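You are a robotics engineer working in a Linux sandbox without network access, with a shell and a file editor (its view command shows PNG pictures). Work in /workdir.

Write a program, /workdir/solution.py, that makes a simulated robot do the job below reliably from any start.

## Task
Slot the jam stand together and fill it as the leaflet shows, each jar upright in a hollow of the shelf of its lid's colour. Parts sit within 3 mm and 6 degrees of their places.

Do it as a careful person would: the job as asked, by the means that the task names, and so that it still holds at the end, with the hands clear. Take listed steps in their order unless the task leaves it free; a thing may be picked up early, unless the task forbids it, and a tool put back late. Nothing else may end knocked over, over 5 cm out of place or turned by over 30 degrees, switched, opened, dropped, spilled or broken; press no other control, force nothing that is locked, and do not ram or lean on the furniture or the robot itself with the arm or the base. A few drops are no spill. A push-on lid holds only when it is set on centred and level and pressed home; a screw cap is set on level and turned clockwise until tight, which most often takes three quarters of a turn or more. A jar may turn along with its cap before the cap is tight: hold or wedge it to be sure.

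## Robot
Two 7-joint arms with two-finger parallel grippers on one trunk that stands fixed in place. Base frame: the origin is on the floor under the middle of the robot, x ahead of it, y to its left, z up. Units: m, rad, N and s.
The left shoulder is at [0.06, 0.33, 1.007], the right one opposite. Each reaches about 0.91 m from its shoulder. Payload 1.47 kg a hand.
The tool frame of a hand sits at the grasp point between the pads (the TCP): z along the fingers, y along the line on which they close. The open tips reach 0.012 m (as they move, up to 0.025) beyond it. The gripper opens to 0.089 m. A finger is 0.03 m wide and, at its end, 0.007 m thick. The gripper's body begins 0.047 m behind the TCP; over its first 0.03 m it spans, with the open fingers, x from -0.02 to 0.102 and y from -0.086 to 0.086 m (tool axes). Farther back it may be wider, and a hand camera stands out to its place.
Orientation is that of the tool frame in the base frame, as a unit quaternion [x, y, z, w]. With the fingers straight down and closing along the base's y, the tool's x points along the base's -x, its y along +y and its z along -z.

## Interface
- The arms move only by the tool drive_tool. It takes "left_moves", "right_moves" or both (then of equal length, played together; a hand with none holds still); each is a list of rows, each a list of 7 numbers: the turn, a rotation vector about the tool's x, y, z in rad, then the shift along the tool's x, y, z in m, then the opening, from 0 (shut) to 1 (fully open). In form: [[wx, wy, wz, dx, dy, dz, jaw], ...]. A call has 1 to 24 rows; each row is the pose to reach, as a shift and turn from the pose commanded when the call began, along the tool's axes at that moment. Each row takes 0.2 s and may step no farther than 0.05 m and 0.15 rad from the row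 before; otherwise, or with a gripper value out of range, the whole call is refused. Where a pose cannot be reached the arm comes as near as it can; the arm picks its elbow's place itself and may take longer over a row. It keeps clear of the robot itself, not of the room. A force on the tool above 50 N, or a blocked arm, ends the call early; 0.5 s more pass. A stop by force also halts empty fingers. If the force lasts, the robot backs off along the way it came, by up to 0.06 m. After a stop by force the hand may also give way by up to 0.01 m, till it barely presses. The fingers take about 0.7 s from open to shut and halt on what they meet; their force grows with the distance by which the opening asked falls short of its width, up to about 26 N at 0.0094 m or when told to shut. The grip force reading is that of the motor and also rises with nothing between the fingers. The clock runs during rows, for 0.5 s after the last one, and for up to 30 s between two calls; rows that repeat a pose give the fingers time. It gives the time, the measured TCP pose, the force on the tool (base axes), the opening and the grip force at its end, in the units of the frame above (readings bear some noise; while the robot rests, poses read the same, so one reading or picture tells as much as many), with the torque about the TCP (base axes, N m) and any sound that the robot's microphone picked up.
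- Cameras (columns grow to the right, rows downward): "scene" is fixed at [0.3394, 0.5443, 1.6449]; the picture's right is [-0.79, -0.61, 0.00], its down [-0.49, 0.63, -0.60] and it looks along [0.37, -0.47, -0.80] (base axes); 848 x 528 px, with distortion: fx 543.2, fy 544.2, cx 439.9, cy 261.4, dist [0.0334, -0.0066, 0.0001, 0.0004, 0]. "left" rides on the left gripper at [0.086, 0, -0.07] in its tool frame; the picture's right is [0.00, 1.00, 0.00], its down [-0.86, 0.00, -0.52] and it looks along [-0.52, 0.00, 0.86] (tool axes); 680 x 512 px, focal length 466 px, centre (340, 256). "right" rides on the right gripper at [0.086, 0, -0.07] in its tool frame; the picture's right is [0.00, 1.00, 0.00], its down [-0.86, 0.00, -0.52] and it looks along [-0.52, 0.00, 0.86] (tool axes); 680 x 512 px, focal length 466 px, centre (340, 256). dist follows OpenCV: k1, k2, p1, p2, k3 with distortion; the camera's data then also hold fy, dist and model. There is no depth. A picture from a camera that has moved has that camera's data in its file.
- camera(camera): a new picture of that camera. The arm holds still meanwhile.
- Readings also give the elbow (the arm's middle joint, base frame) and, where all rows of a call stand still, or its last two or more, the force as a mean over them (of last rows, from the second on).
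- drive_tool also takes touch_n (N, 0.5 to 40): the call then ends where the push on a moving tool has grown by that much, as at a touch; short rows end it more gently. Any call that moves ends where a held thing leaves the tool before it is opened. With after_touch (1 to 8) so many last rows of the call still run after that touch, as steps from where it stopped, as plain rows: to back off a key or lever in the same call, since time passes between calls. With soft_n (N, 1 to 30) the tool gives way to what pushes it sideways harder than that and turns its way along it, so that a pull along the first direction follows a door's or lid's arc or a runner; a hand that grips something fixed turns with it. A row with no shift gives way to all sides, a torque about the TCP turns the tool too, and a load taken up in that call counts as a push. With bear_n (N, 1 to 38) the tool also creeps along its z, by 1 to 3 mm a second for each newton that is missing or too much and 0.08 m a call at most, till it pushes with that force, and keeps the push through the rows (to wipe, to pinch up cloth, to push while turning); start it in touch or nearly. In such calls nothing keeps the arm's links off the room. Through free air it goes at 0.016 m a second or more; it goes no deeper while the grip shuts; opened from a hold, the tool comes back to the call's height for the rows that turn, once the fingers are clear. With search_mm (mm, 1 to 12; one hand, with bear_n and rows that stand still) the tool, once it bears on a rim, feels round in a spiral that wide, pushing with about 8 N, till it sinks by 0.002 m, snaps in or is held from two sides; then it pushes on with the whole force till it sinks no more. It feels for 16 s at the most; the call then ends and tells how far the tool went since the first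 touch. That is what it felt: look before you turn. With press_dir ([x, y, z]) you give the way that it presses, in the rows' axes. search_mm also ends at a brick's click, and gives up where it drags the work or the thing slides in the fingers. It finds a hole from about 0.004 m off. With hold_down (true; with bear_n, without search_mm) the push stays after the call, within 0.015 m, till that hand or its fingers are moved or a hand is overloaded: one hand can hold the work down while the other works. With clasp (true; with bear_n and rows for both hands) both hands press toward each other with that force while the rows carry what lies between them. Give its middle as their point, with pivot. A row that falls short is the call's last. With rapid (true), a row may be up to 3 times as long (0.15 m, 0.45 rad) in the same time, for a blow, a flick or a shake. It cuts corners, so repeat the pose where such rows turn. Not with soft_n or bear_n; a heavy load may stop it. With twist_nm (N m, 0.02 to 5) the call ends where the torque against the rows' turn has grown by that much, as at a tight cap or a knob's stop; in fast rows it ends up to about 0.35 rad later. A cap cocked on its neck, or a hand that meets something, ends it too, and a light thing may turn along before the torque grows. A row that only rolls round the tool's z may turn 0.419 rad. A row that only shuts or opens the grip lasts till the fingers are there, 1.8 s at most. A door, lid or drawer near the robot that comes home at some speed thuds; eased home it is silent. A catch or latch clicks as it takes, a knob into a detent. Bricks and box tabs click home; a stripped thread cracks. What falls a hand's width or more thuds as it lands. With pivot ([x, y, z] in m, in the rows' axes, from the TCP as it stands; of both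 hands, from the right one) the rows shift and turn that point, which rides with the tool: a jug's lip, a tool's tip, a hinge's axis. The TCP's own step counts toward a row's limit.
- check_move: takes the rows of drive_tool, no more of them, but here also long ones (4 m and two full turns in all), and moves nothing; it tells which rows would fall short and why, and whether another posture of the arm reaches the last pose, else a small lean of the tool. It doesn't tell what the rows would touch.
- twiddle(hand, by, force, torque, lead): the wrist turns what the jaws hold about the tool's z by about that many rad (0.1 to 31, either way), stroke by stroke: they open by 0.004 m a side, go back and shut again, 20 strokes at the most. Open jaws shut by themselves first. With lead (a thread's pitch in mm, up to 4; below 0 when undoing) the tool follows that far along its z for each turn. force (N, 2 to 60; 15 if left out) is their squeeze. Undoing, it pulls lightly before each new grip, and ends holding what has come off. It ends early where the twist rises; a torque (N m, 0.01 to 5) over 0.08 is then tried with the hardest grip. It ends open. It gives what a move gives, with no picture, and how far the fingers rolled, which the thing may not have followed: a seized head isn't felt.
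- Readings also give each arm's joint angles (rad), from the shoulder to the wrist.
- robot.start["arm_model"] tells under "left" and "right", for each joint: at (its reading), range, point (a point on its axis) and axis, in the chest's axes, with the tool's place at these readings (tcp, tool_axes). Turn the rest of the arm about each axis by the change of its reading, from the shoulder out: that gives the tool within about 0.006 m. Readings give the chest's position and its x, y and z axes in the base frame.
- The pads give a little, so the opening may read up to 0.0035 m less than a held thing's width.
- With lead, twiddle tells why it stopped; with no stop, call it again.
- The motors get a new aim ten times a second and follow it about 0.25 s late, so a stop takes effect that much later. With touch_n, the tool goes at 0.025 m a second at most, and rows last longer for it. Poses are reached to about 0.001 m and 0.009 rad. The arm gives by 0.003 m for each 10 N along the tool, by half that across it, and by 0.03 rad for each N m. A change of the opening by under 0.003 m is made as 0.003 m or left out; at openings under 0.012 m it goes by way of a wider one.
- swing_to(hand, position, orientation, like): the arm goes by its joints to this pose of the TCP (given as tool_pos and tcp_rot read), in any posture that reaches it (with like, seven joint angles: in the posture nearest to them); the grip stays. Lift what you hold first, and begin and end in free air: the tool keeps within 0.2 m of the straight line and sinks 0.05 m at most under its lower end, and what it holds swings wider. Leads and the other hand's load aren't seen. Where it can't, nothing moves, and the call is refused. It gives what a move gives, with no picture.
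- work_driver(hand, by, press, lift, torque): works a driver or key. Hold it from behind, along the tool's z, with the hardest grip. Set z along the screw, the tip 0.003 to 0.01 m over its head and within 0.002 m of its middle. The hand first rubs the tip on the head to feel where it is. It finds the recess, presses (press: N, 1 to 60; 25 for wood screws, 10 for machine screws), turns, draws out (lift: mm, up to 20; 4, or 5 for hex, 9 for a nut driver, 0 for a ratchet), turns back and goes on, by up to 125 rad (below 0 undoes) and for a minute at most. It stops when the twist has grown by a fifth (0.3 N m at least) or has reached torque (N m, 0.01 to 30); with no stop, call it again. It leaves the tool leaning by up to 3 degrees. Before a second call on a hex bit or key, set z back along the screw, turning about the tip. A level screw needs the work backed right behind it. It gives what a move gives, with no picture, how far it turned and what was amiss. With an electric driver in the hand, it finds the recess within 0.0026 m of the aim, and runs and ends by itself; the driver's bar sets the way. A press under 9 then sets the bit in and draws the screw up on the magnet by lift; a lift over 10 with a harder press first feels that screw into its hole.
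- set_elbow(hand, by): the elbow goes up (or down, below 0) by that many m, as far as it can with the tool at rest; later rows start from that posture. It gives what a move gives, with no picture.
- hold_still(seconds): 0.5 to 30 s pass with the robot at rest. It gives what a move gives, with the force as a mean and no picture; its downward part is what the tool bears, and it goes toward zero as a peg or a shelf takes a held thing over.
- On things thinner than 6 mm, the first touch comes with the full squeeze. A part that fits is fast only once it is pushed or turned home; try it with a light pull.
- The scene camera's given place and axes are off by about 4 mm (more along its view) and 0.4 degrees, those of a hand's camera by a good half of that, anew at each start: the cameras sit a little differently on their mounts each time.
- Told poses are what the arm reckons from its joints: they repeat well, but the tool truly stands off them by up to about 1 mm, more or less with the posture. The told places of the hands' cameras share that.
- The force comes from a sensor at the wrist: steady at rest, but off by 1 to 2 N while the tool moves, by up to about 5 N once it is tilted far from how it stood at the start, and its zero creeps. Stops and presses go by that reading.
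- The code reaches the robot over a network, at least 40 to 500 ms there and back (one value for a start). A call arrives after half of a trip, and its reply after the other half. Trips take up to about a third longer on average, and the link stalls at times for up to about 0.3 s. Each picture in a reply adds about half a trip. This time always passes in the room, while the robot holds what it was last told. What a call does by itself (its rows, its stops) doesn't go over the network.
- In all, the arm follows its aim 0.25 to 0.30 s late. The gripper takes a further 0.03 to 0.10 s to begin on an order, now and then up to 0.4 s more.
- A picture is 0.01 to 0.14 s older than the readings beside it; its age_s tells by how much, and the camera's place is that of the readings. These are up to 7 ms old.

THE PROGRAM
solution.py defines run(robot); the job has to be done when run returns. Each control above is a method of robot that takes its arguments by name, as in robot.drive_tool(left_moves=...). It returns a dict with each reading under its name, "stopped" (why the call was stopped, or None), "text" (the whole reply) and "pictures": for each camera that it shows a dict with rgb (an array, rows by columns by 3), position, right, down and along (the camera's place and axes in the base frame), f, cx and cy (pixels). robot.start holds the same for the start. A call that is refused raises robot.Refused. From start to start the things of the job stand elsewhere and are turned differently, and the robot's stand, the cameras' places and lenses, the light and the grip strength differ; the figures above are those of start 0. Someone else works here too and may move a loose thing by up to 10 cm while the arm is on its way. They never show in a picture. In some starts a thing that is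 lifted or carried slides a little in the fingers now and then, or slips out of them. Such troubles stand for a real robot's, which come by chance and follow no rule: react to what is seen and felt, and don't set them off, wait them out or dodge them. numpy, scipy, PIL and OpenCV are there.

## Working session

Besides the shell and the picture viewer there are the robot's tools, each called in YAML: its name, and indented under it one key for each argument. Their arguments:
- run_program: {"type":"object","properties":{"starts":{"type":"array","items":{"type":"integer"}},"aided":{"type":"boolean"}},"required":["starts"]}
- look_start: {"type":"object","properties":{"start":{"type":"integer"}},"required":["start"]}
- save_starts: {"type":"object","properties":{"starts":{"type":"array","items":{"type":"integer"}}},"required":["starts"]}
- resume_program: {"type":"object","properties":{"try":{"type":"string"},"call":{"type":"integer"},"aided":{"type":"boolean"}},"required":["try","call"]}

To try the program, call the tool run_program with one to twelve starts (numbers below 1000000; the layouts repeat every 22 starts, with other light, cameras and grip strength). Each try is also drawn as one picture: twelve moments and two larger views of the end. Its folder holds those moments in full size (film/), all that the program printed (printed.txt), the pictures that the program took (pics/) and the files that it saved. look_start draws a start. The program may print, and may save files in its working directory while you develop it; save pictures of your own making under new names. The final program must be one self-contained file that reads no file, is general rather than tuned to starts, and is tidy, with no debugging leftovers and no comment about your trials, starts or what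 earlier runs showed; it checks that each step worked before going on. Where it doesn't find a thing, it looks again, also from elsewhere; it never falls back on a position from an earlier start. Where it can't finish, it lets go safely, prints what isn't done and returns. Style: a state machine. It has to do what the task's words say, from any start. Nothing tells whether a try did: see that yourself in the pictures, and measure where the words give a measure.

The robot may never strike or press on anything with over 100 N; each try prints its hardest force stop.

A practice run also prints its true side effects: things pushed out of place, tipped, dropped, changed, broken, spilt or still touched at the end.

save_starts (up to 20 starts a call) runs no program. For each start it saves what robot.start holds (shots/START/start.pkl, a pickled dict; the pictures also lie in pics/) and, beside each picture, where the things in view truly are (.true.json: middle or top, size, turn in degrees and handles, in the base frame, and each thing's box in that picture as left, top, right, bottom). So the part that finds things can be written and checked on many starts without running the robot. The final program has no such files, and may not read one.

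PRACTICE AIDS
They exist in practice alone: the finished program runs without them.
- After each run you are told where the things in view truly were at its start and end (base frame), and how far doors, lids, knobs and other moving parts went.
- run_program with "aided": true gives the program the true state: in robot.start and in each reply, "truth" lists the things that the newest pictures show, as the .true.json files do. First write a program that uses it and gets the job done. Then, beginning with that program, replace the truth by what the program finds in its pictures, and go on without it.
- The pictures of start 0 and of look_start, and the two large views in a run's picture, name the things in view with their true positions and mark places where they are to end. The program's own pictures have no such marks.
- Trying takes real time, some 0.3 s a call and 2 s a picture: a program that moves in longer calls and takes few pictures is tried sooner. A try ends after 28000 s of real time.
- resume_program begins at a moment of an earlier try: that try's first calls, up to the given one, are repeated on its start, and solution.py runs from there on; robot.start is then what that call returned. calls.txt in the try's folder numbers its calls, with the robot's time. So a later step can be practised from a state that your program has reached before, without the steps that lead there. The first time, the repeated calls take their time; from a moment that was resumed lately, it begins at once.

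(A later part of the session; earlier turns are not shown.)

```bash
cd /workdir && cat src/b_parts.py src/e_arm.py; sed -n 312,336p src/g_job.py
```

```text
# ---------------------------------------------------------------- the kit's shapes

@dataclass
class Edges:
    """Points on edges, each with its direction, its two faces' normals and widths, and a tone.

    The tone is +1 where the first face is the brighter one, -1 where it is the darker, else 0.
    """
    point: np.ndarray
    along: np.ndarray
    normals: np.ndarray
    widths: np.ndarray
    tone: np.ndarray

    @staticmethod
    def line(a, b, normals, widths, tone=0, step=3.0):
        """From a to b in millimetres, with the first face on the left as seen from outside."""
        a, b = np.array(a, float), np.array(b, float)
        length = np.linalg.norm(b - a)
        n = max(1, int(length / step))
        points = a + np.outer((np.arange(n) + 0.5) / n, b - a)
        return Edges(points * MM, np.tile((b - a) / length, (n, 1)), np.tile(np.array(normals, float), (n, 1, 1)),
                     np.tile(np.array(widths) * MM, (n, 1)), np.full(n, tone))

    @staticmethod
    def join(sets):
        return Edges(*map(np.concatenate, zip(*(vars(edges).values() for edges in sets))))

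    def only(self, keep):
        return Edges(*(value[keep] for value in vars(self).values()))

    def at(self, T):
        R = T[:3, :3]
        return Edges(apply(T, self.point), self.along @ R.T, self.normals @ R.T, self.widths, self.tone)


def rectangle(x, y, width, depth, cut=0.0):
    """Corners, anticlockwise; `cut` bevels them."""
    a, b = width / 2, depth / 2
    half = [(a, cut - b), (a, b - cut), (a - cut, b), (cut - a, b)] if cut else [(a, -b), (a, b)]
    return np.vstack([half, -np.array(half)]) + (x, y)


def polygon(x, y, radius, sides):
    angles = np.arange(sides) * 2 * np.pi / sides
    return np.c_[x + radius * np.cos(angles), y + radius * np.sin(angles)]


def marking(corners, tone, step=3.0):
    """Outline of a hole (tone -1) or a label (tone +1) in a top face at z = 0."""
    return Edges.join(Edges.line((*a, 0), (*b, 0), (UP, UP), (1e3, 1e3), tone, step)
                      for a, b in zip(corners, np.roll(corners, -1, 0)))


def prism(corners, z0, z1, step=3.0, rounded=False):
    """Outer edges of an extruded outline; with `rounded`, all but those of its bevelled corners."""
    run = np.roll(corners, -1, 0) - corners
    length = np.linalg.norm(run, axis=1)
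    wall = np.c_[run[:, 1], -run[:, 0], 0 * length] / length[:, None]
    lines = []
    for k, a in enumerate(corners):
        b = a + run[k]
        if not rounded or length[k] > 20:
            lines += [Edges.line((*a, z1), (*b, z1), (UP, wall[k]), (50, z1 - z0), 0, step),
                      Edges.line((*b, z0), (*a, z0), (-UP, wall[k]), (50, z1 - z0), 0, step)]
        if not rounded and np.cross(wall[k - 1], wall[k])[2] > 0:
            lines.append(Edges.line((*a, z0), (*a, z1), wall[[k - 1, k]], length[[k - 1, k]], 0, step / 2))
    return Edges.join(lines)


def loft(rings):
    """Outline of a softly edged body through rings (corners, z) from the bottom up; it has no creases."""
    rings = np.array([np.c_[corners, np.full(len(corners), z)] for corners, z in rings])
    run = np.roll(rings, -1, 1) - rings
    walls = np.cross(run[1:], np.diff(rings, axis=0))
    cap = np.broadcast_to(UP, rings[:1].shape)
    faces = np.concatenate([-cap, walls / np.linalg.norm(walls, axis=2, keepdims=True), cap])
    return Edges.join(Edges.line(rings[i, k], rings[i, k] + run[i, k], faces[[i + 1, i], k], (0.01, 0.01))
                      for i, k in np.ndindex(rings.shape[:2]))


@dataclass(eq=False)
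class Shape:
    edges: Edges
    boxes: Boxes
    convex: bool = False
    glossy: bool = False    # a wall that shows as a narrow strip mirrors what lies behind it


SLOT_X = 96
STEP_Y = {"purple": 61, "orange": 0, "red": -61}
STEP_Z = {"purple": 92.3, "orange": 64.3, "red": 36.3}
HOLLOW_X = (-58, 0, 58)
TAB, STEM, CROWN = 12, 10.7, 2.5
SHELF_THICKNESS, HOLLOW_DEPTH, JAR_HEIGHT = 10, 6, 42
SHELF_UNDERSIDE = pose(-SHELF_THICKNESS * MM * UP, turn((np.pi, 0, 0)))


def foot_shape():
    """Origin in the middle of the top face, y toward the back."""
    slots = [marking(rectangle(x, y, 10.4, depth), -1)
             for x in (-SLOT_X, SLOT_X) for y, depth in ((45, 61.4), (-60, 31.4))]
    body = prism(rectangle(0, 0, 230, 210, 8), -17.5, 0, step=6, rounded=True)
    return Shape(Edges.join([body, *slots, marking(rectangle(0, -94.2, 100.4, 16.2), 1, 4)]),
                 Boxes.of([(-115, 115, -105, 105, -20, 0)]))


def side_shape():
    """Origin in the middle of the body's lower edge, y toward the high end."""
    outline, spans, tabs = [(-91.3, 0)], [], []
    for a, b in ((-75, -45), (15, 75)):
        outline += [(a, 0), (a, -TAB), (b, -TAB), (b, 0)]
        spans.append((-4.5, 4.5, a, b, -TAB, 1))
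    outline.append((91.3, 0))
    for y, z in zip(STEP_Y.values(), STEP_Z.values()):
        outline += [(outline[-1][0], z), (y - 30.3, z)]
        spans += [(-4.5, 4.5, y - 30.5, 91.5, 0, z), (-4.5, 4.5, y - 11, y + 11, z - 1, z + STEM)]
        stem = rectangle(0, y, 9, 22)
        corners = prism(stem, z, z + STEM)
        crown = loft([(stem, z), (stem, z + STEM), (rectangle(0, y, 6.6, 19.6), z + STEM + CROWN)])
        tabs += [corners.only(corners.along[:, 2] > 0.9), crown.only(crown.point[:, 2] > (z + 1) * MM)]
    body = prism(np.array(outline), -4.5, 4.5).at(pose(axes=np.roll(np.eye(3), 1, 0)))
    under_tab = (body.normals[..., 2].max(1) > 0.9) & (abs((body.point[:, 1] / MM + 30.5) % 61 - 30.5) < 11.5)
    return Shape(Edges.join([body.only(~under_tab), *tabs]), Boxes.of(spans))


def shelf_shape():
    """Origin in the middle of the top face, x along its length."""
    holes = [marking(rectangle(x, 0, 10.4, 23.4), -1) for x in (-SLOT_X, SLOT_X)]
    holes += [slot.at(SHELF_UNDERSIDE) for slot in holes]
    holes += [marking(polygon(x, 0, 20, 16), -1, 2.5) for x in HOLLOW_X]
    body = prism(rectangle(0, 0, 220, 58, 4), -SHELF_THICKNESS, 0, step=4, rounded=True)
    spans = [(-90.8, 90.8, -29, 29), (-110, -101.2, -29, 29), (101.2, 110, -29, 29),
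             (-110, 110, -29, -11.7), (-110, 110, 11.7, 29)]
    return Shape(Edges.join([body, *holes]), Boxes.of([(*span, -SHELF_THICKNESS, 0) for span in spans]), glossy=True)


def jar_shape():
    """Origin in the middle of the lid."""
    profiles = ((19, -10), (18.7, -1.2), (17.5, 0)), ((17, -JAR_HEIGHT), (18.85, -39), (18.85, -20))
    lid, glass = (loft([(polygon(0, 0, radius, 48), z) for radius, z in profile]) for profile in profiles)
    skirt = lid.point[:, 2] < -9 * MM
    lid.normals[skirt, 1], lid.widths[skirt] = lid.normals[skirt, 0], 1.0
    flanks = Edges.join(prism(polygon(0, 0, 18.85, 48), *span, step=5) for span in ((-39, -16), (-10, -1)))
    flanks = replace(flanks, widths=flanks.widths / 100).only(flanks.along[:, 2] > 0.9)
    edges = [lid, glass.only(glass.point[:, 2] < -30 * MM), flanks, marking(polygon(0, 0, 15.1, 48), 1)]
    return Shape(Edges.join(edges), cylinder(19, -JAR_HEIGHT, 0), convex=True)


FOOT, SIDE, SHELF, JAR = foot_shape(), side_shape(), shelf_shape(), jar_shape()


# ---------------------------------------------------------------- one arm

SQUEEZE = 10 * MM
OUTWARD_GIVE = 0.38


class Setback(Exception):
    """A step has not worked out."""


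class FellShort(Setback):
    """The arm has not reached a pose in the posture that it came in."""


def require(condition, trouble):
    if not condition:
        raise Setback(trouble)


class Arm:
    """Drives one arm and keeps its readings; `aim` is the pose last commanded, `grip` the width of its load."""

    def __init__(self, robot, hand):
        self.robot, self.hand = robot, hand
        self.kinematics = Kinematics(robot.start["arm_model"][hand], np.array(robot.start["chest position"]))
        side = np.sign(self.kinematics.shoulder[1])
        self.rest = pose((0.33, 0.58 * side, 1.15), hand_down(0.7 * side))
        self.mount, self.calibrated = np.eye(4), False
        self.note(robot.start)
        self.aim, self.opening, self.grip = self.pose, FULL_OPENING, None
        self.first_view = View(robot.start["pictures"][hand])
        self.camera_place = inverse(self.pose) @ self.first_view.told

    def note(self, reply):
        place, quaternion, self.width, self.joints, self.elbow = (
            reply[f"{self.hand}_{name}"] for name in ("tool_pos", "tcp_rot", "gripper_width", "joint angles", "elbow"))
        self.pose = pose(place, Rotation.from_quat(quaternion).as_matrix())

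    def boxes(self):
        """The room that the gripper and the forearm take up."""
        forearm = rod(np.array(self.elbow), apply(self.pose, (0, 0, -WRIST_TO_TCP[2])), 0.07)
        return Boxes.join([gripper_boxes(self.width).grown(3 * MM).at(self.pose), forearm])

    def holding(self):
        return self.grip is not None and abs(self.width - self.grip) < 4 * MM

    def drive(self, waypoints, pace=0.04, **touch):
        """Move through the poses; False if a touch that was asked for has ended the move."""
        path = []
        for A, B in zip([self.aim, *waypoints], waypoints):
            distance, angle = gap(A, B)
            count = int(max(distance / pace, angle / 0.14)) + 1
            path += [blend(A, B, (k + 1) / count) for k in range(count)]
        for first in range(0, len(path), 24):
            leg = path[first:first + 24]
            rows = [[*twist_of(inverse(self.aim) @ T).tolist(), self.opening / FULL_OPENING] for T in leg]
            try:
                reply = self.robot.drive_tool(**{f"{self.hand}_moves": rows}, **touch)
            except self.robot.Refused as refusal:
                raise Setback(f"the move was refused: {refusal}") from refusal
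            self.note(reply)
            passed = (blend(A, B, k / 50) for A, B in zip([self.aim, *leg], leg) for k in range(51))
            self.aim = min(passed, key=self.distance) if reply["stopped"] else leg[-1]
            if self.distance(self.aim) > 8 * MM:
                self.aim = self.pose
                if not reply["stopped"]:
                    raise FellShort("the arm fell short")
            require(self.grip is None or self.holding(), "the part left the fingers")
            if reply["stopped"]:
                require(touch, "the move was stopped")
                return False
        return True

    def distance(self, T):
        return apart(T, self.pose)

    def shift(self, vector, **options):
        return self.drive([moved(self.aim, vector)], **options)

    def push(self, vector, force):
        """Move by the vector with at most that force, making up for what the arm gives."""
        way, goal = vector / np.linalg.norm(vector), self.aim[:3, 3] + vector
        for _ in range(3):
            short = (goal - self.pose[:3, 3]) @ way
            if short < 0.6 * MM or not self.shift(short * way, pace=3 * MM, touch_n=force):
                return

    def bear_down(self, home, force):
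        """Go down to a pose and on till the force is there; as the arm gives outward under it, the aim draws in."""
        way = apply(level(0, 0, 0, self.kinematics.bearing(home[:3, 3])), (-OUTWARD_GIVE, 0, -1))
        self.drive([home, moved(home, (10 + 1.2 * force) * MM * way)], pace=3 * MM, touch_n=force)

    def rise(self, height):
        """Go up by that much, or as far as the arm can."""
        steps = np.linspace(0, height, 2 + int(height / 0.03))[1:] if height > 0 else []
        with contextlib.suppress(Setback):
            self.drive([self.kinematics.within_reach(moved(self.aim, step * UP)) for step in steps])

    def close_on(self, grasp):
        """Shut the fingers; where they don't find the grasp's width, open them again and return False."""
        self.set_opening(max(grasp.width - SQUEEZE, 0.0))
        self.grip = grasp.width
        if not self.holding():
            self.set_opening(grasp.opening)
        return self.holding()

    def set_opening(self, opening):
        self.opening, self.grip = opening, None
        self.drive([self.aim, self.aim])

    def swing(self, T, joints):
        """Go by the joints to a pose that is given in absolute terms; False if the robot refuses."""
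        try:
            self.note(self.robot.swing_to(hand=self.hand, position=T[:3, 3].tolist(), like=list(map(float, joints)),
                                          orientation=Rotation.from_matrix(T[:3, :3]).as_quat().tolist()))
        except self.robot.Refused:
            return False
        self.aim = T if self.distance(T) < 8 * MM else self.pose
        return True

    def is_high(self):
        return self.pose[2, 3] > SWING_HEIGHT - 0.04

    def heave(self):
        """Lift the hand by the shoulder alone, as the arm can in any posture."""
        ways = [[self.kinematics.tool_at(self.joints + way * angle * np.eye(7)[1]) for angle in np.arange(0, 0.6, 0.03)]
                for way in (-1, 1)]
        rising = max(ways, key=lambda poses: poses[1][2, 3])
        self.drive(list(itertools.takewhile(lambda T: T[2, 3] < SWING_HEIGHT + 0.01, rising)))

    def high_above(self, goal):
        return self.kinematics.within_reach(moved(goal, max(SWING_HEIGHT - goal[2, 3], 0) * UP))

    def swing_over(self, goal):
        """Rise and go by the joints to a high goal, or to high above a low one, in the posture that suits it."""
        above = self.high_above(goal)
        posture = self.kinematics.best(goal) or self.kinematics.best(above)
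        self.rise(SWING_HEIGHT - self.aim[2, 3])
        if not self.is_high():
            self.heave()
        return posture and self.is_high() and self.swing(above, posture[1])

    def turn_over(self, goal):
        """Swing over; where the robot refuses, go there in rows that turn the joints evenly."""
        if not self.swing_over(goal):
            posture = self.kinematics.best(self.high_above(goal))
            require(posture, "the place is out of reach")
            self.drive([self.high_above(self.kinematics.tool_at(joints))
                        for joints in np.linspace(self.joints, posture[1], 20)])

    def settle(self):
        """Command the aim anew, so that no error of relative moves remains."""
        self.swing(self.aim, self.joints)

    def twisted(self):
        posture = self.kinematics.best(self.aim)
        return posture is None or abs(posture[1] - self.joints).max() > 1.6

    def outlook(self, tool, picture=None):
        """The camera's view from a tool pose; without a picture it only tells what would show."""
        view = copy.copy(self.first_view) if picture is None else View(picture)
        if picture is None:
            view.told = tool @ self.camera_place
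        view.mount, view.screens = self.mount, gripper_boxes(self.width, camera=False).grown(2 * MM).at(tool)
        return view

    def look(self):
        return self.outlook(self.pose, self.robot.camera(camera=self.hand)["pictures"][self.hand])
            if arm.calibrated:
                continue
            views = [view for place in places for view in self.look_down(arm, (*place, TABLE_Z), [0.53 * UP])]
            for view in views:
                world.discover_resting([view], WORK_AREA, (FOOT, SHELF), spread(0.3, 2, 4, 5))
            marks = [part.pose[:3, 3] for part in world.parts if part.shape in (FOOT, SHELF)]
            if marks:
                nearest = min(marks, key=lambda mark: np.linalg.norm(mark - arm.kinematics.shoulder))
                views += self.look_down(arm, nearest, [0.33 * UP], (-1.3, 0.0, 1.3))
                self.calibrate_camera(arm, views)
            if arm.calibrated:
                world.discover_resting(views, WORK_AREA)
        require(all(arm.calibrated for arm in self.arms.values()), "too little is seen to calibrate the cameras")
        return self.start_seeking() if world.missing() else State.PLAN

    def seek(self):
        """Look closely at one place for the parts that are missing, however they lie."""
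        world, place = self.world, self.places.pop(0)
        views = self.look_round(place)
        if views:
            self.take_stock(views, place)
        return State.SEEK if world.missing() and self.places else State.PLAN

    def take_stock(self, views, place):
        """What is lost is sought first, as it may hide others; then whatever else turns out to be gone."""
```

```bash
cd /workdir && cat src/d_plan.py; cat src/log.py; cat lg.sh br.sh res.sh
```

```text
# ---------------------------------------------------------------- grasps

@dataclass(eq=False)
class Grasp:
    tool: np.ndarray        # the TCP in the part's frame
    opening: float          # to come down and to let go
    width: float            # what the shut gripper should read
    cost: float
    in_hollow: bool = False


def waterline(depth, lean):
    """How far ahead of its lowest corner, and how far behind it, a dipped pad passes through a top face."""
    return min(30 * np.cos(lean), depth / max(np.tan(lean), 1e-3)), depth * np.tan(lean)


def dipped(x, y, depth, width, heading, lean):
    """The TCP at which the pads dip `depth` under a top face, evenly about x, y (millimetres)."""
    axes, way = hand_down(heading, lean), np.copysign(1, lean)
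    ahead, behind = waterline(depth, abs(lean))
    corner = apply(level(x, y, -depth, heading), (way * (behind - ahead) / 2, 0, 0)) * MM
    return pose(corner + axes @ (way * 15 * MM, 0, -tip_reach(width * MM)), axes)


def side_grasps():
    """Across the thickness, best deep down and near the middle; else by the ends of the middle tab."""
    for way, lean, y, depth in itertools.product((-1, 1), (0, 15, 30, 45, 60), (-60, -25, 8, 35, 60), (20, 30, 40)):
        axes = hand_down(way * np.pi / 2, lean * DEG)
        z = max(z for colour, z in STEP_Z.items() if y > STEP_Y[colour] - 31) - depth
        tool = pose(np.array([0, y, z + 8]) * MM - (tip_reach(9 * MM) - 8 * MM) * axes[:, 2], axes)
        if z > 15 and hand_boxes(20 * MM).at(tool).clearance(SIDE.boxes) > 5 * MM:
            cost = ((y - 10) / 60) ** 2 + ((lean - 20) / 60) ** 2 + (40 - depth) / 60 + 0.1 * (way > 0)
            yield Grasp(tool, 20 * MM, 9 * MM, cost)
    for heading, lean in itertools.product((0, np.pi), np.array([15, 30, 45]) * DEG):
        axes = hand_down(heading, lean)
        tips = (STEP_Z["orange"] + 1.2 + 4.5 * np.tan(lean)) * MM * UP
        yield Grasp(pose(tips - tip_reach(22 * MM) * axes[:, 2], axes), 30 * MM, 22 * MM, 0.8 + lean ** 2)


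def fallen_side_grasps():
    """From either face: by the top step, aslant so that it can be stood up, or from edge to edge."""
    for way in (-1, 1):
        face = pose((way * 4.5 * MM, 0, 0), np.array([(0, 0, 1), (0, -way, 0), (way, 0, 0)]).T)
        for heading, lean in ((np.pi, 60), (np.pi, 45), (np.pi, 30), (np.pi, 15), (0, -25), (0, -15)):
            tool = face @ dipped(82 if lean != 60 else 84, -way * 61, 7, 61, heading, lean * DEG)
            yield Grasp(tool, 69 * MM, 61 * MM, 1.5 + ((45 - abs(lean)) / 40) ** 2)
        for heading, lean in itertools.product((-np.pi / 2, np.pi / 2), np.array([0, 20, 40]) * DEG):
            for z, y, width, cost in ((40, 0, 80, 1.0), (32.5, -28, 65, 1.3), (20, -61, 64, 2.0)):
                tool = face @ dipped(z, -way * y, 7, width, heading, lean)
                if pad_boxes((width + 8) * MM).at(tool).clearance(SIDE.boxes) > MM:
                    yield Grasp(tool, (width + 8) * MM, width * MM, cost + lean ** 2)


def shelf_grasps():
    """Across the width; else by the wall in front of a hollow, or, least firmly, from one hollow to another."""
    for heading, lean in itertools.product((0, np.pi), np.array([0, 20, 30, 42, 55]) * DEG):
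        for x in (-58, -29, 0, 29, 58):
            yield Grasp(dipped(x, 0, 8.5, 58, heading, lean), 70 * MM, 58 * MM, (x / 70) ** 2 + 0.5 * lean ** 2)
        wall = 10 if lean else 16
        pinches = [(x, wall / 2 - 29, wall, heading, 0.3 + 1.2 * lean + (x / 40) ** 2) for x in HOLLOW_X]
        spans = [(0, 79, 3 + lean)] if lean else [(-29, 31.5, 0.6), (29, 31.5, 0.6)]
        pinches += [(x, 0, width, heading + np.pi / 2, cost) for x, width, cost in spans]
        for x, y, width, way, cost in pinches:
            yield Grasp(dipped(x, y, 5.2, width, way, lean), min(width + 12, 86) * MM, width * MM, cost, True)


def fallen_shelf_grasps():
    """Across the width or the thickness, from corner to corner or, at worst, by the wall beyond a slot."""
    ways = [(180, 5, 8.5, 58, 0), (-90, 29, 20, 10, 0.5), *((roll, -3, 8.5, 58, 3) for roll in (-20, 20, 160, 200))]
    for roll, top, depth, width, cost in ways:
        face = pose(-SHELF_THICKNESS / 2 * MM * UP, turn((roll * DEG, 0, 0))) @ pose(top * MM * UP)
        for x, heading, lean in itertools.product((-70, -30, 30, 70), (0, np.pi), np.array([0, 25, 45]) * DEG):
            yield Grasp(face @ dipped(x, 0, depth, width, heading, lean), (width + 12) * MM, width * MM,
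                        cost + (x / 70) ** 2 + 0.5 * lean ** 2)
    for face, heading in itertools.product((np.eye(4), SHELF_UNDERSIDE), (-np.pi / 2, np.pi / 2)):
        for lean in (-np.pi / 4, np.pi / 4):
            yield Grasp(face @ dipped(105.6, 0, 8.5, 8.8, heading, lean), 12.2 * MM, 8.8 * MM, 6)


def round_jar(depth, lean, beyond):
    """The TCP with the tips that far beyond the point of a jar's axis at a depth (millimetres, degrees)."""
    axes = hand_down(0, lean * DEG)
    return pose(-depth * MM * UP - (tip_reach(38 * MM) - beyond * MM) * axes[:, 2], axes)


def jar_grasps():
    """By the lid; a fallen jar from any side or from end to end, in a tight spot with the very tips."""
    for lean in (10, 20, 30, 40, 50):
        yield Grasp(round_jar(12, lean, 12), 47 * MM, 37.5 * MM, ((lean - 20) / 50) ** 2)
    for depth, lean in itertools.product((6, 20, 33), range(-160, 181, 20)):
        if 8 < depth + 6 * np.cos(lean * DEG) < 30 or 60 < abs(lean) < 120:
            yield Grasp(round_jar(depth, lean, 6), 47 * MM, 37.5 * MM, 2)
    for depth, lean in itertools.product((2, 21, 41), (75, 90, 105)):
        yield Grasp(round_jar(depth, lean, 3), 43 * MM, 37.5 * MM, 4)
    for roll in (-np.pi / 2, np.pi / 2):
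        yield Grasp(round_jar(JAR_HEIGHT / 2, 90, 4) @ level(0, 0, 0, roll), 51 * MM, JAR_HEIGHT * MM, 2.5)


GRASPS = {SIDE: [*side_grasps(), *fallen_side_grasps()], SHELF: [*shelf_grasps(), *fallen_shelf_grasps()],
          JAR: list(jar_grasps())}
SYMMETRY = {FOOT: 1, SIDE: 1, SHELF: 2, JAR: 24}


@dataclass(eq=False)
class Push:
    """A way to move one spot of a seated part with the shut fingers; all in the part's frame."""
    spot: np.ndarray
    way: np.ndarray
    tools: list             # TCP poses that stand off by PUSH_GAP
    slack: float            # how far off the spot may be left


PUSH_GAP = 3 * MM


def pushes(tops, sunk, half_length):
    """Down on the top spots, and sideways level with the first; at the ends or in the hollows (millimetres)."""
    def tools(x, y, z, depth, headings):
        return [level(0, 0, z * MM) @ dipped(x, y, depth, 0, heading * DEG, lean * DEG)
                for heading in headings for lean in (0, 20, 40)]

    off = PUSH_GAP / MM
    for x, y, z in tops:
        down = tools(x, y, z + sunk + off, sunk, range(0, 360, 45))
        down += tools(np.copysign(half_length, x), y, z + 0.5 + off, 0.5, (-90, 90)) if x else []
        yield Push(np.array([x, y, z]) * MM, -UP, down, 1.2 * MM)
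    _, y, z = tops[0]
    for way in (-1, 1):
        sideways = tools(-way * (half_length + 7 + off), y, z, 5.5, (-90, 90))
        sideways += [dipped(x + way * (18.7 - off - sum(waterline(4.5, lean)) / 2), y, 4.5, 0, np.pi * (way > 0), lean)
                     for x, _, _ in tops for lean in (20 * DEG, 35 * DEG) if x]
        yield Push(np.array([0, y, z]) * MM, np.array([way, 0, 0]), sideways, 1.5 * MM)


PUSHES = {SIDE: list(pushes([(0, STEP_Y[c], STEP_Z[c] + STEM + CROWN) for c in ("purple", "red")], 0.5, 4.5)),
          SHELF: list(pushes([(x, 0, 0) for x in HOLLOW_X[::2]], HOLLOW_DEPTH, 110))}


def skew(tool):
    """How far a pushing hand is from standing upright and square to the part."""
    return 1 + tool[2, 2] + abs(tool[0, 1] * tool[1, 1])


def way_out(tool):
    """The steepest direction along the pads: the way to come and go without brushing what they grip."""
    way = UP - tool[2, 1] * tool[:3, 1]
    return way / np.linalg.norm(way)


def effort(kinematics, tool, opening, obstacles):
    """How hard and how tight it is to come down to a tool pose; infinite where it can't be done."""
    if tool[2, 2] > -0.2 or abs(wrap(heading_of(tool) - kinematics.bearing(tool[:3, 3]))) > 2.6:
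        return np.inf
    low, high = kinematics.best(tool), kinematics.best(moved(tool, 0.025 * UP))
    if low is None or high is None:
        return np.inf
    strain, _, elbow, wrist = low
    hand = gripper_boxes(opening)
    room = min(hand.at(moved(tool, rise * way_out(tool))).clearance(obstacles, 8 * MM) for rise in (0, 0.025, 0.06))
    arm = Boxes.join([rod(elbow, wrist, 0.05), rod(wrist, apply(tool, (0, 0, -0.2)), 0.05)])
    if room < 0.8 * MM or arm.clearance(obstacles) < 5 * MM:
        return np.inf
    return max(strain, high[0]) + 1.5 * MM / room + 2 * tool[2, 1] ** 2


def ways_round(T, count):
    return [T @ level(0, 0, 0, 2 * np.pi * k / count) for k in range(count)]


def easiest(kinematics, shape, T, grasp, obstacles):
    """(effort, pose) for the easiest of the ways round in which a shape can be taken to lie at T."""
    ways = ways_round(T, SYMMETRY[shape])
    return min(((effort(kinematics, P @ grasp.tool, grasp.opening, obstacles), P) for P in ways),
               key=lambda way: way[0])


SWING_HEIGHT = 1.1
STAND_BACK = 0.11


def backed(tool, distance):
    return tool @ pose((0, 0, -distance))


def leave_room(grasps, way):
    """Whether two hands can hold a part at once, the second that way round, and each can draw back from it."""
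    a, b = (gripper_boxes(grasp.opening) for grasp in grasps)
    return all(a.at(backed(grasps[0].tool, p)).clearance(b.at(way @ backed(grasps[1].tool, q))) > 7 * MM
               for p, q in ((0, 0), (0.03, 0), (0, 0.03), (0.07, 0), (0, 0.07)))


def meeting(arms, tools, place):
    """(strain, pose) for a part that two arms hold over a place, from their own sides, by tools in its frame."""
    across = UP[[0, 2, 1]] * np.sign(arms[1].shoulder[1])
    facing = Rotation.align_vectors([across], [tools[0][:3, 2] - tools[1][:3, 2]])[0].as_matrix()
    best = np.inf, None
    for roll in np.arange(0, 360, 15) * DEG:
        T = pose((*place, SWING_HEIGHT + 0.06), turn(roll * across) @ facing) @ pose(-(tools[0] + tools[1])[:3, 3] / 2)
        stops = [(arm, T @ backed(tool, back)) for arm, tool in zip(arms, tools) for back in (0, STAND_BACK)]
        postures = [arm.best(stop) if stop[2, 3] > SWING_HEIGHT else None for arm, stop in stops]
        if all(postures):
            best = min(best, (sum(posture[0] for posture in postures) / 2, T), key=lambda way: way[0])
    return best


# ---------------------------------------------------------------- routes

def route(kinematics, start, goal, body, obstacles, room):
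    """Poses that lead up, across and down, as low as leaves the body room; the wrist never winds up."""
    ends = start, goal
    away = [wrap(heading_of(T) - kinematics.bearing(T[:3, 3])) for T in ends]
    leans = [pose(axes=turn(-heading_of(T) * UP) @ T[:3, :3]) for T in ends]

    def on_the_way(share, z):
        place = np.append(start[:2, 3] + share * (goal[:2, 3] - start[:2, 3]), z)
        heading = kinematics.bearing(place) + away[0] + share * (away[1] - away[0])
        return kinematics.within_reach(level(*place, heading) @ blend(*leans, share))

    count = 2 + int(np.linalg.norm(goal[:2, 3] - start[:2, 3]) / 0.02 + abs(away[1] - away[0]) / 0.15)
    for height in max(start[2, 3], goal[2, 3]) + np.arange(0, 0.2, 0.015):
        across = [on_the_way(share, height) for share in np.linspace(0, 1, count)]
        if all(body.at(T).clearance(obstacles, room) >= room for T in across):
            break
    up = [on_the_way(0, z) for z in np.arange(start[2, 3] + 0.02, height, 0.02)]
    down = [on_the_way(1, z) for z in np.arange(height - 0.02, goal[2, 3], -0.02)]
    return [*up, across[0], *across, across[-1], *down, goal]


CAMERA_PLACE = np.array([0.085, 0.0, -0.07])
CAMERA_PITCH = 31 * DEG
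CLEAR_OF_TRUNK = 0.19


def viewpoint(kinematics, target, offset, heading, obstacles):
    """A tool pose from which the camera looks at the target, from as near that offset as there is room."""
    bearing = kinematics.bearing(target)
    for back in sorted(np.arange(-0.2, 0.6, 0.04), key=abs):
        sight = offset - apply(level(0, 0, 0, bearing), (back, 0, 0))
        slant = Rotation.from_quat([*np.cross(UP, sight), np.linalg.norm(sight) + sight[2]]).as_matrix()
        axes = slant @ hand_down(bearing + heading, CAMERA_PITCH)
        tool = pose(target + sight - axes @ CAMERA_PLACE, axes)
        posture = tool[0, 3] > CLEAR_OF_TRUNK and kinematics.best(tool)
        if posture and posture[0] < 0.6 and gripper_boxes(FULL_OPENING).at(tool).clearance(obstacles) > 0.02:
            return tool
    return None

# ======== dev logging
import pickle,sys,time,traceback,resource
np.set_printoptions(precision=1,suppress=True,linewidth=200)
_L=open('log.txt','w'); _P=[]; _J=[None]; _T=[0]; _S=[]
def L(*a): _print(*a,file=_L); _L.flush()
_print=print
def print(*a): _print(f'#{_J[0].robot.n}',*a); L('!!',*a)
def _v(a,k=1e3): return '['+' '.join(f'{x*k:.1f}' for x in a)+']'
class Spy:
    def __init__(s,r): s.r=r; s.start=r.start; s.Refused=r.Refused; s.n=0; s.last=r.start; s.drop=None; s.dropped=set()
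    def __getattr__(s,name):
        def call(**k):
            s.n+=1; cut=False
            if name=='drive_tool' and s.drop is not None:
                key=[q for q in k if q.endswith('_moves')][0]; rows=k[key]
                if s.drop<len(rows):
                    k[key]=rows[:s.drop]+[r[:6]+[min(1,r[6]+.25)] for r in (rows+rows[-1:]*2)[s.drop:s.drop+3]]; k[key]=k[key][:24]; cut=True; s.drop=None
                else: s.drop-=len(rows)
            try:
                r=getattr(s.r,name)(**k)
                if cut: r['stopped']='injected drop'
            except s.r.Refused as e: L(f'  #{s.n} REFUSED',name,str(e)[:200]); raise
            _T[0]=r.get('clock',_T[0])
            if name=='camera':
                c=k['camera']; p=dict(r['pictures'][c]); p['rgb']=cv2.imencode('.jpg',np.asarray(p['rgb']),[cv2.IMWRITE_JPEG_QUALITY,92,cv2.IMWRITE_JPEG_SAMPLING_FACTOR,cv2.IMWRITE_JPEG_SAMPLING_FACTOR_444])[1]
                j=_J[0]; a=j.arms.get(c)
                _P.append(dict(n=s.n,cam=c,pic=p,truth=r.get('truth'),mount=a and a.mount,tool=a and a.pose,width=a and a.width,state=getattr(j,'_state',''),
                   parts=[(KINDS[q.shape],q.colour,q.pose.copy(),q.held) for q in j.world.parts],fits=[]))
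                L(f'  #{s.n} pic {len(_P)-1} {c}')
            else:
                s.last=r; x=[l for l in r['text'].split('\n') if 'heard' in l or 'thud' in l]
                if x: L(f'  #{s.n} SOUND',x)
            return r
        return call
def _wrap(cls,name,after):
    f=getattr(cls,name)
    def g(self,*a,**k):
        return after(f,self,*a,**k)
    setattr(cls,name,g)
def _drive(f,self,wp,*a,**k):
    j=_J[0]; step=len(j.world.stand())
    if getattr(j,'_state','')=='carry' and step in DROPS and step not in self.robot.dropped and len(wp)>12:
        self.robot.dropped.add(step); self.robot.drop=int(np.random.default_rng().uniform(0,.85)*len(wp))
    try: return f(self,wp,*a,**k)
    finally:
      if wp:
        e=self.pose[:3,3]-wp[-1][:3,3]; t=_J[0].transfer; h=''; last=self.robot.last
        if t and t.in_hand is not None and getattr(_J[0],'_state','') in('seat','release'): h=' home'+_v(self.pose[:3,3]-(t.end@inverse(t.in_hand))[:3,3])
        L(f'  #{self.robot.n} t{_T[0]:.0f} {self.hand[0]} n{len(wp)} {"T%g"%k["touch_n"] if "touch_n" in k else ""} at{_v(self.pose[:3,3])}{h or " err"+_v(e)} F{_v(last[self.hand+"_force"],1)} w{self.width*1e3:.1f}',(last['stopped'] or '').split(':')[-1][:42],_v(self.joints,1) if len(wp)>8 else '')
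_wrap(Arm,'drive',_drive)
def _swing(f,self,T,like):
    p=self.pose; q=np.array(self.joints); r=f(self,T,like); L(f'  #{self.robot.n} t{_T[0]:.0f} {self.hand[0]} swing by{_v(self.pose[:3,3]-p[:3,3])} dq{abs(self.joints-q).max():.1f} off{abs(np.array(like)-self.joints).max():.1f}',self.robot.last['stopped'] or ''); return r
_wrap(Arm,'swing',_swing)
_refit=refit
def refit(view,shape,guess,*a,**k):
    r=_refit(view,shape,guess,*a,**k)
    if getattr(_J[0],'_state','')!='survey':
        L(f'     fit {KINDS.get(shape,"stand")} n{r.count} s{r.support:.2f} d{_v(twist_of(inverse(guess)@r.pose))}')
        for p in _P[-len(view):]: p['fits'].append((KINDS.get(shape,'foot'),guess,r.pose))
    return r
def _discover(f,self,views,*a):
    n=len(self.parts); f(self,views,*a)
    for p in self.parts[n:]:
        if _J[0]._state!='survey': L(f'     found {p} at{_v(p.pose[:3,3])} z{_v(p.pose[:3,2],100)}')
        for q in _P[-len(views):]: q['fits'].append((KINDS[p.shape],p.pose,p.pose))
_wrap(World,'discover',_discover)
def _forget(f,self,p): L('     forget',p,_v(p.pose[:3,3])); f(self,p)
_wrap(World,'forget',_forget)
def _state(name):
    def after(f,self):
        self._state=name; L(f'{name.upper()} #{self.robot.n} t{_T[0]:.0f}'); W=self.world
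        if name=='plan': _S.append(dict(n=self.robot.n,parts=[(KINDS[q.shape],q.colour,q.pose.tolist()) for q in W.parts],berths=[(KINDS[q.shape],q.colour,q.pose.tolist()) for q in W.berths],mounts={h:a.mount.tolist() for h,a in self.arms.items()}))
        if name=='press': print('press',[(f'{d*1e3:.1f}',str(s.part),int(p.way@(1,2,3))) for d,s,p in self.faults()])
        if name=='plan' and STOP_AFTER and len(W.stand())>STOP_AFTER and not self.faults(): return State.FINISH
        r=f(self); t=self.transfer
        if name=='grasp' and -len(W.stand()) in DROPS and -len(W.stand()) not in self.robot.dropped:
            self.robot.dropped.add(-len(W.stand())); g=np.random.default_rng(); t.true=t.in_hand; A=t.arm.pose
            d=g.uniform(2,7 if t.part.shape is SHELF else 20)*MM; t.in_hand=pose(axes=turn((0,g.normal()*1.5*DEG,0)))@inverse(A)@moved(A@t.in_hand,d*UP); L('!! slide',_v([d]))
        if name in('carry','gauge','seat') and hasattr(t,'true'): L('  ERR',name,_v(twist_of(inverse(t.true)@t.in_hand)))
        if name=='survey':
            L('  mounts',[_v(twist_of(a.mount)) for a in self.arms.values()])
            if W.missing(): print('missing',[(KINDS[a],b) for a,b in W.missing().elements()])
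        if name=='plan' and t and r is State.APPROACH:
            L(f'  == {t.part} {t.arm.hand} cost {t.cost:.1f} lean {np.degrees(np.arccos(-t.grasp.tool[2,2])):.0f} at{_v(t.grasp.tool[:3,3])} w{t.grasp.width*1e3:.0f} from{_v(t.start[:3,3])} to{_v(t.end[:3,3])}','' if t.seat else 'RELAY' if not t.onward else f'PASS lean {np.degrees(np.arccos(-t.onward.grasp.tool[2,2])):.0f} at{_v(t.onward.grasp.tool[:3,3])}')
        if name in('check','inspect'):
            L('  off',' '.join(f'{KINDS[s.shape][:2]}'+_v(apply(inverse(W.foot.pose),apply(s.part.pose,q))-apply(s.place,q)) for s in W.seats for q in[(0,.061,.108) if s.shape is SIDE else (0,0,0)] if s.part and (name=='inspect' or s.part is t.part)))
        return r
    _wrap(Job,name,after)
for _s in State:
    if _s is not State.END: _state(_s.name.lower())
STOP_AFTER=0; RESUME=None; DROPS=()
def run(robot):
    if RESUME: robot.start['pictures']={c:robot.camera(camera=c)['pictures'][c] for c in ('left','right')}
    spy=Spy(robot); j=_J[0]=Job(spy); j.robot=spy
    try:
        if RESUME:
            SH={v:k for k,v in KINDS.items()}
            j.world.parts,j.world.berths=([Part(SH[k],c,np.array(T)) for k,c,T in RESUME[key]] for key in('parts','berths')); j.world.fill_seats()
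            for h,a in j.arms.items(): a.mount=np.array(RESUME['mounts'][h]); a.calibrated=True; a.opening=min(a.width,FULL_OPENING); a.settle()
        j.run(); [j.robot.camera(camera=c) for c in ('scene',)]
    except Exception: traceback.print_exc(file=sys.stdout); traceback.print_exc(file=_L)
    print('t',_T[0],'MB',resource.getrusage(0).ru_maxrss//1024); pickle.dump(_P[:260],open('pics.pkl','wb')); pickle.dump(_S,open('plans.pkl','wb')); _L.close()
#!/bin/sh
# lg.sh 013_7 from to
awk -v a=$2 -v b=$3 '{if(match($0,/#[0-9]+/))n=substr($0,RSTART+1,RLENGTH-1)+0} n>=a&&n<=b' runs/$(echo $1|sed 's/_/_start/')/log.txt | grep -v "swing by.*dq0.0" | sed 's/the force on the tool changed by as much.*/TOUCH/' | cut -c1-170
#!/bin/sh
# brief log: states, plans, finds, setbacks
./lg.sh $1 $2 $3 | grep -E "^!!|==|found|forget|SOUND|REFUSED|^(SEEK|INSPECT|PRESS)| off " | cut -c1-150
#!/bin/sh
# res.sh 017_13 151 [STOP_AFTER [DROPS]] : dev build that resumes the world state logged at that call
./build.sh dev $3 $4
python3 - $1 $2 <<'P' >> solution.py
import pickle,sys
S=pickle.load(open(f"/workdir/runs/{sys.argv[1].replace('_','_start',1)}/plans.pkl",'rb'))
print('RESUME=',repr([s for s in S if s['n']==int(sys.argv[2])][-1]))
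P
```

```bash
cd /workdir && cat runs/048_start166/printed.txt | head -50; ./br.sh 048_166 0 200; ./lg.sh 048_166 100 135
```

```text
#49 CARRY: the side has slid in the fingers
#117 CARRY: the side has slid in the fingers
#120 CARRY: the stand is not where it was
#123 CARRY: the stand is not where it was
#126 CARRY: the stand is not where it was
#213 SEAT: the side has slid in the fingers
#293 CARRY: the part left the fingers
#394 CARRY: the part left the fingers
#446 CARRY: the part left the fingers
#579 CARRY: the part left the fingers
#674 CARRY: the part left the fingers
#677 SEEK: the move was stopped
#775 SEAT: the arm fell short
#826 The stand is built and filled.
#827 t 1576.9 MB 508
  == side right cost 0.8 lean 30 at[-0.0 26.8 74.6] w9 from[576.9 172.4 768.5] to[703.2 -21.6 770.0] 
!! CARRY: the side has slid in the fingers
  off si[-1.2 0.8 1.3]
INSPECT #95 t164
  off si[-0.6 0.6 0.5]
  == side right cost 0.5 lean 15 at[-0.0 3.7 48.2] w9 from[583.8 126.0 769.1] to[516.7 -45.5 770.3] 
!! CARRY: the side has slid in the fingers
!! CARRY: the stand is not where it was
!! CARRY: the stand is not where it was
!! CARRY: the stand is not where it was
  off 
  == side right cost 0.5 lean 15 at[-0.0 3.7 48.2] w9 from[583.6 128.1 769.1] to[516.7 -45.5 770.3] 
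  #100 pic 24 right
  #101 t177 r n3  at[463.4 -65.4 1099.3] err[0.4 0.2 -0.7] F[-0.2 -0.7 0.0] w89.0  
  #102 t181 r swing by[76.3 140.6 0.6] dq2.7 off0.1 
  #103 t183 r n7  at[539.3 75.6 1052.7] err[-0.0 0.8 -0.5] F[0.5 -0.3 -0.4] w89.0  
  #104 pic 25 right
     fit stand n517 s0.91 d[-0.1 0.4 -5.7 3.0 -0.4 1.0]
     fit stand n486 s0.92 d[-0.4 -0.2 -7.2 2.1 -1.4 -0.3]
     fit stand n495 s0.86 d[-0.8 1.0 -2.1 -0.1 -0.4 -0.5]
     fit side n790 s0.84 d[-2.1 1.2 -0.5 0.1 -0.1 -0.3]
     fit side n674 s0.84 d[3.2 -4.3 -2.2 1.1 0.1 0.1]
     fit stand n821 s0.87 d[-0.6 -0.1 0.3 -0.0 -0.0 -0.1]
     fit stand n800 s0.86 d[0.0 -0.4 -0.2 0.0 0.1 0.1]
     fit stand n677 s0.86 d[-0.4 0.9 -1.0 0.1 -0.2 -0.3]
     fit side n790 s0.85 d[0.2 -0.1 -0.1 0.1 0.0 -0.2]
     fit side n674 s0.87 d[-0.2 0.5 0.6 -0.1 0.1 -0.1]
  off si[-0.6 0.6 0.5]
PLAN #104 t183
  == side right cost 0.5 lean 15 at[-0.0 3.7 48.2] w9 from[583.8 126.0 769.1] to[516.7 -45.5 770.3] 
APPROACH #104 t183
  #105 t190 r n17  at[587.5 127.2 927.5] err[0.2 1.3 0.2] F[-0.1 -0.4 0.1] w19.5  [0.9 0.7 -0.2 1.3 -0.1 1.0 0.8]
  #107 pic 26 right
     fit side n166 s0.88 d[-1.3 0.0 5.0 -1.6 -0.4 0.2]
  #108 t193 r n7  at[587.6 128.2 877.4] err[0.8 0.6 -0.1] F[0.1 -0.3 -0.1] w19.5  
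  #109 pic 27 right
     fit side n143 s0.87 d[-0.2 0.1 0.3 -0.0 0.1 0.0]
GRASP #109 t193
  #110 t196 r n2 T3 at[586.9 128.0 818.1] err[-0.1 0.3 0.6] F[-0.2 -0.5 0.1] w19.5  
  #111 t197 r n2  at[587.0 127.5 817.6] err[0.0 -0.2 0.1] F[-0.4 -2.5 1.0] w9.0  
  #112 pic 28 right
     fit side n39 s0.25 d[-0.3 -0.0 -0.3 0.1 0.4 -0.2]
  #113 t200 r n1  at[586.8 127.3 837.2] err[-0.2 -0.4 -0.3] F[-0.1 -0.4 -0.7] w9.0  
CARRY #113 t200
  #115 t208 r n30  at[516.4 -81.9 878.6] err[0.0 -0.2 0.0] F[-0.5 -0.3 -0.3] w9.0  [0.1 0.2 0.3 2.1 0.3 0.8 -1.4]
  #117 pic 29 right
     fit side n40 s0.14 d[-1.1 0.2 -0.1 0.1 0.3 -0.1]
     fit side n35 s0.31 d[-2.0 -0.7 0.2 -0.2 0.3 -0.2]
     fit side n33 s0.34 d[8.7 -8.1 -2.1 0.3 1.3 -0.5]
     fit side n40 s0.63 d[-15.8 -42.5 -3.0 1.4 -2.6 1.5]
     fit side n38 s0.27 d[-8.1 -11.8 -1.9 0.5 -0.1 -1.0]
     fit side n39 s0.24 d[-18.1 -7.4 -2.6 0.3 -1.8 2.2]
     fit side n40 s0.28 d[-41.1 -3.1 -1.9 0.2 -0.2 0.4]
     fit side n74 s0.13 d[31.0 10.6 2.4 -0.5 2.8 -1.8]
     fit side n78 s0.13 d[68.3 10.7 2.4 -0.4 6.1 0.8]
     fit side n67 s0.07 d[-11.3 8.4 1.5 -0.4 -1.1 0.3]
!! CARRY: the side has slid in the fingers
RECOVER #117 t208
CARRY #117 t208
  #118 t212 r n5  at[516.4 -81.9 878.5] err[0.0 -0.2 -0.1] F[-0.3 -0.3 -0.3] w9.0  
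  #120 pic 30 right
     fit stand n89 s0.65 d[0.1 0.0 -4.7 -4.2 -1.4 -0.1]
!! CARRY: the stand is not where it was
RECOVER #120 t213
CARRY #120 t213
  #121 t216 r n5  at[516.4 -81.9 878.5] err[0.0 -0.2 -0.1] F[-0.3 -0.1 -0.3] w9.0  
  #123 pic 31 right
     fit stand n89 s0.65 d[0.1 0.0 -4.6 -4.2 -1.4 -0.1]
!! CARRY: the stand is not where it was
RECOVER #123 t217
CARRY #123 t217
  #124 t219 r n5  at[516.4 -81.9 878.5] err[0.0 -0.2 -0.1] F[-0.2 -0.3 -0.2] w9.0  
  #126 pic 32 right
     fit stand n89 s0.65 d[0.1 0.0 -4.5 -4.2 -1.3 -0.1]
!! CARRY: the stand is not where it was
RECOVER #126 t220
CARRY #126 t220
  #128 t228 r n28  at[587.0 127.1 877.2] err[0.0 -0.4 -0.4] F[0.0 -0.5 -0.9] w9.0  [0.8 0.7 -0.1 1.3 -0.1 0.9 0.8]
  #130 pic 33 right
GAUGE #130 t229
  #131 t232 l swing by[134.1 -248.4 -50.0] dq1.5 off0.2 
  #132 t235 l n8  at[463.5 331.3 1033.1] err[-0.6 0.1 -0.6] F[-0.6 0.0 0.7] w89.0  
  #133 pic 34 left
     fit stand n689 s0.76 d[0.5 0.8 -7.1 -1.4 0.2 0.4]
     fit side n231 s0.93 d[-37.3 0.0 -0.0 0.0 -3.8 -9.0]
  #134 pic 35 right
SEAT #134 t235
  #135 t239 l n3  at[463.7 331.4 1100.7] home[-125.0 203.8 274.0] F[-0.3 -0.1 0.6] w89.0  
```

```bash
cd /workdir && cat runs/048_start175/printed.txt | head -50; cat runs/048_start154/printed.txt | head -50
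```

```text
#49 CARRY: the side has slid in the fingers
#189 SEAT: the purple shelf does not go in
#192 CARRY: the stand is not where it was
#195 CARRY: the purple shelf is not seen in the fingers
#198 CARRY: the purple shelf is not seen in the fingers
#199 CARRY: the part left the fingers
#217 press [('5.9', 'side', 1)]
#217 press [('5.9', 'side', 1)]
#217 press [('5.9', 'side', 1)]
#250 press [('1.6', 'side', 1)]
#325 CARRY: the part left the fingers
#425 CARRY: the part left the fingers
#471 CARRY: the part left the fingers
#721 Not done: still to be put in: purple jar, orange jar, orange jar, orange jar, red jar, red jar, red jar
#722 t 1859.0 MB 505
#60 CARRY: the side has slid in the fingers
#143 SEAT: the side does not go in
#166 CHECK: the stand is not where it was
#267 SEAT: the side does not go in
#343 CARRY: the part left the fingers
#457 press [('1.3', 'red shelf', -3)]
#487 CARRY: the part left the fingers
#532 CARRY: the part left the fingers
#633 CARRY: the part left the fingers
#1136 Not done: still to be put in: orange jar, red jar, red jar, red jar
#1137 t 2317.3 MB 501
```

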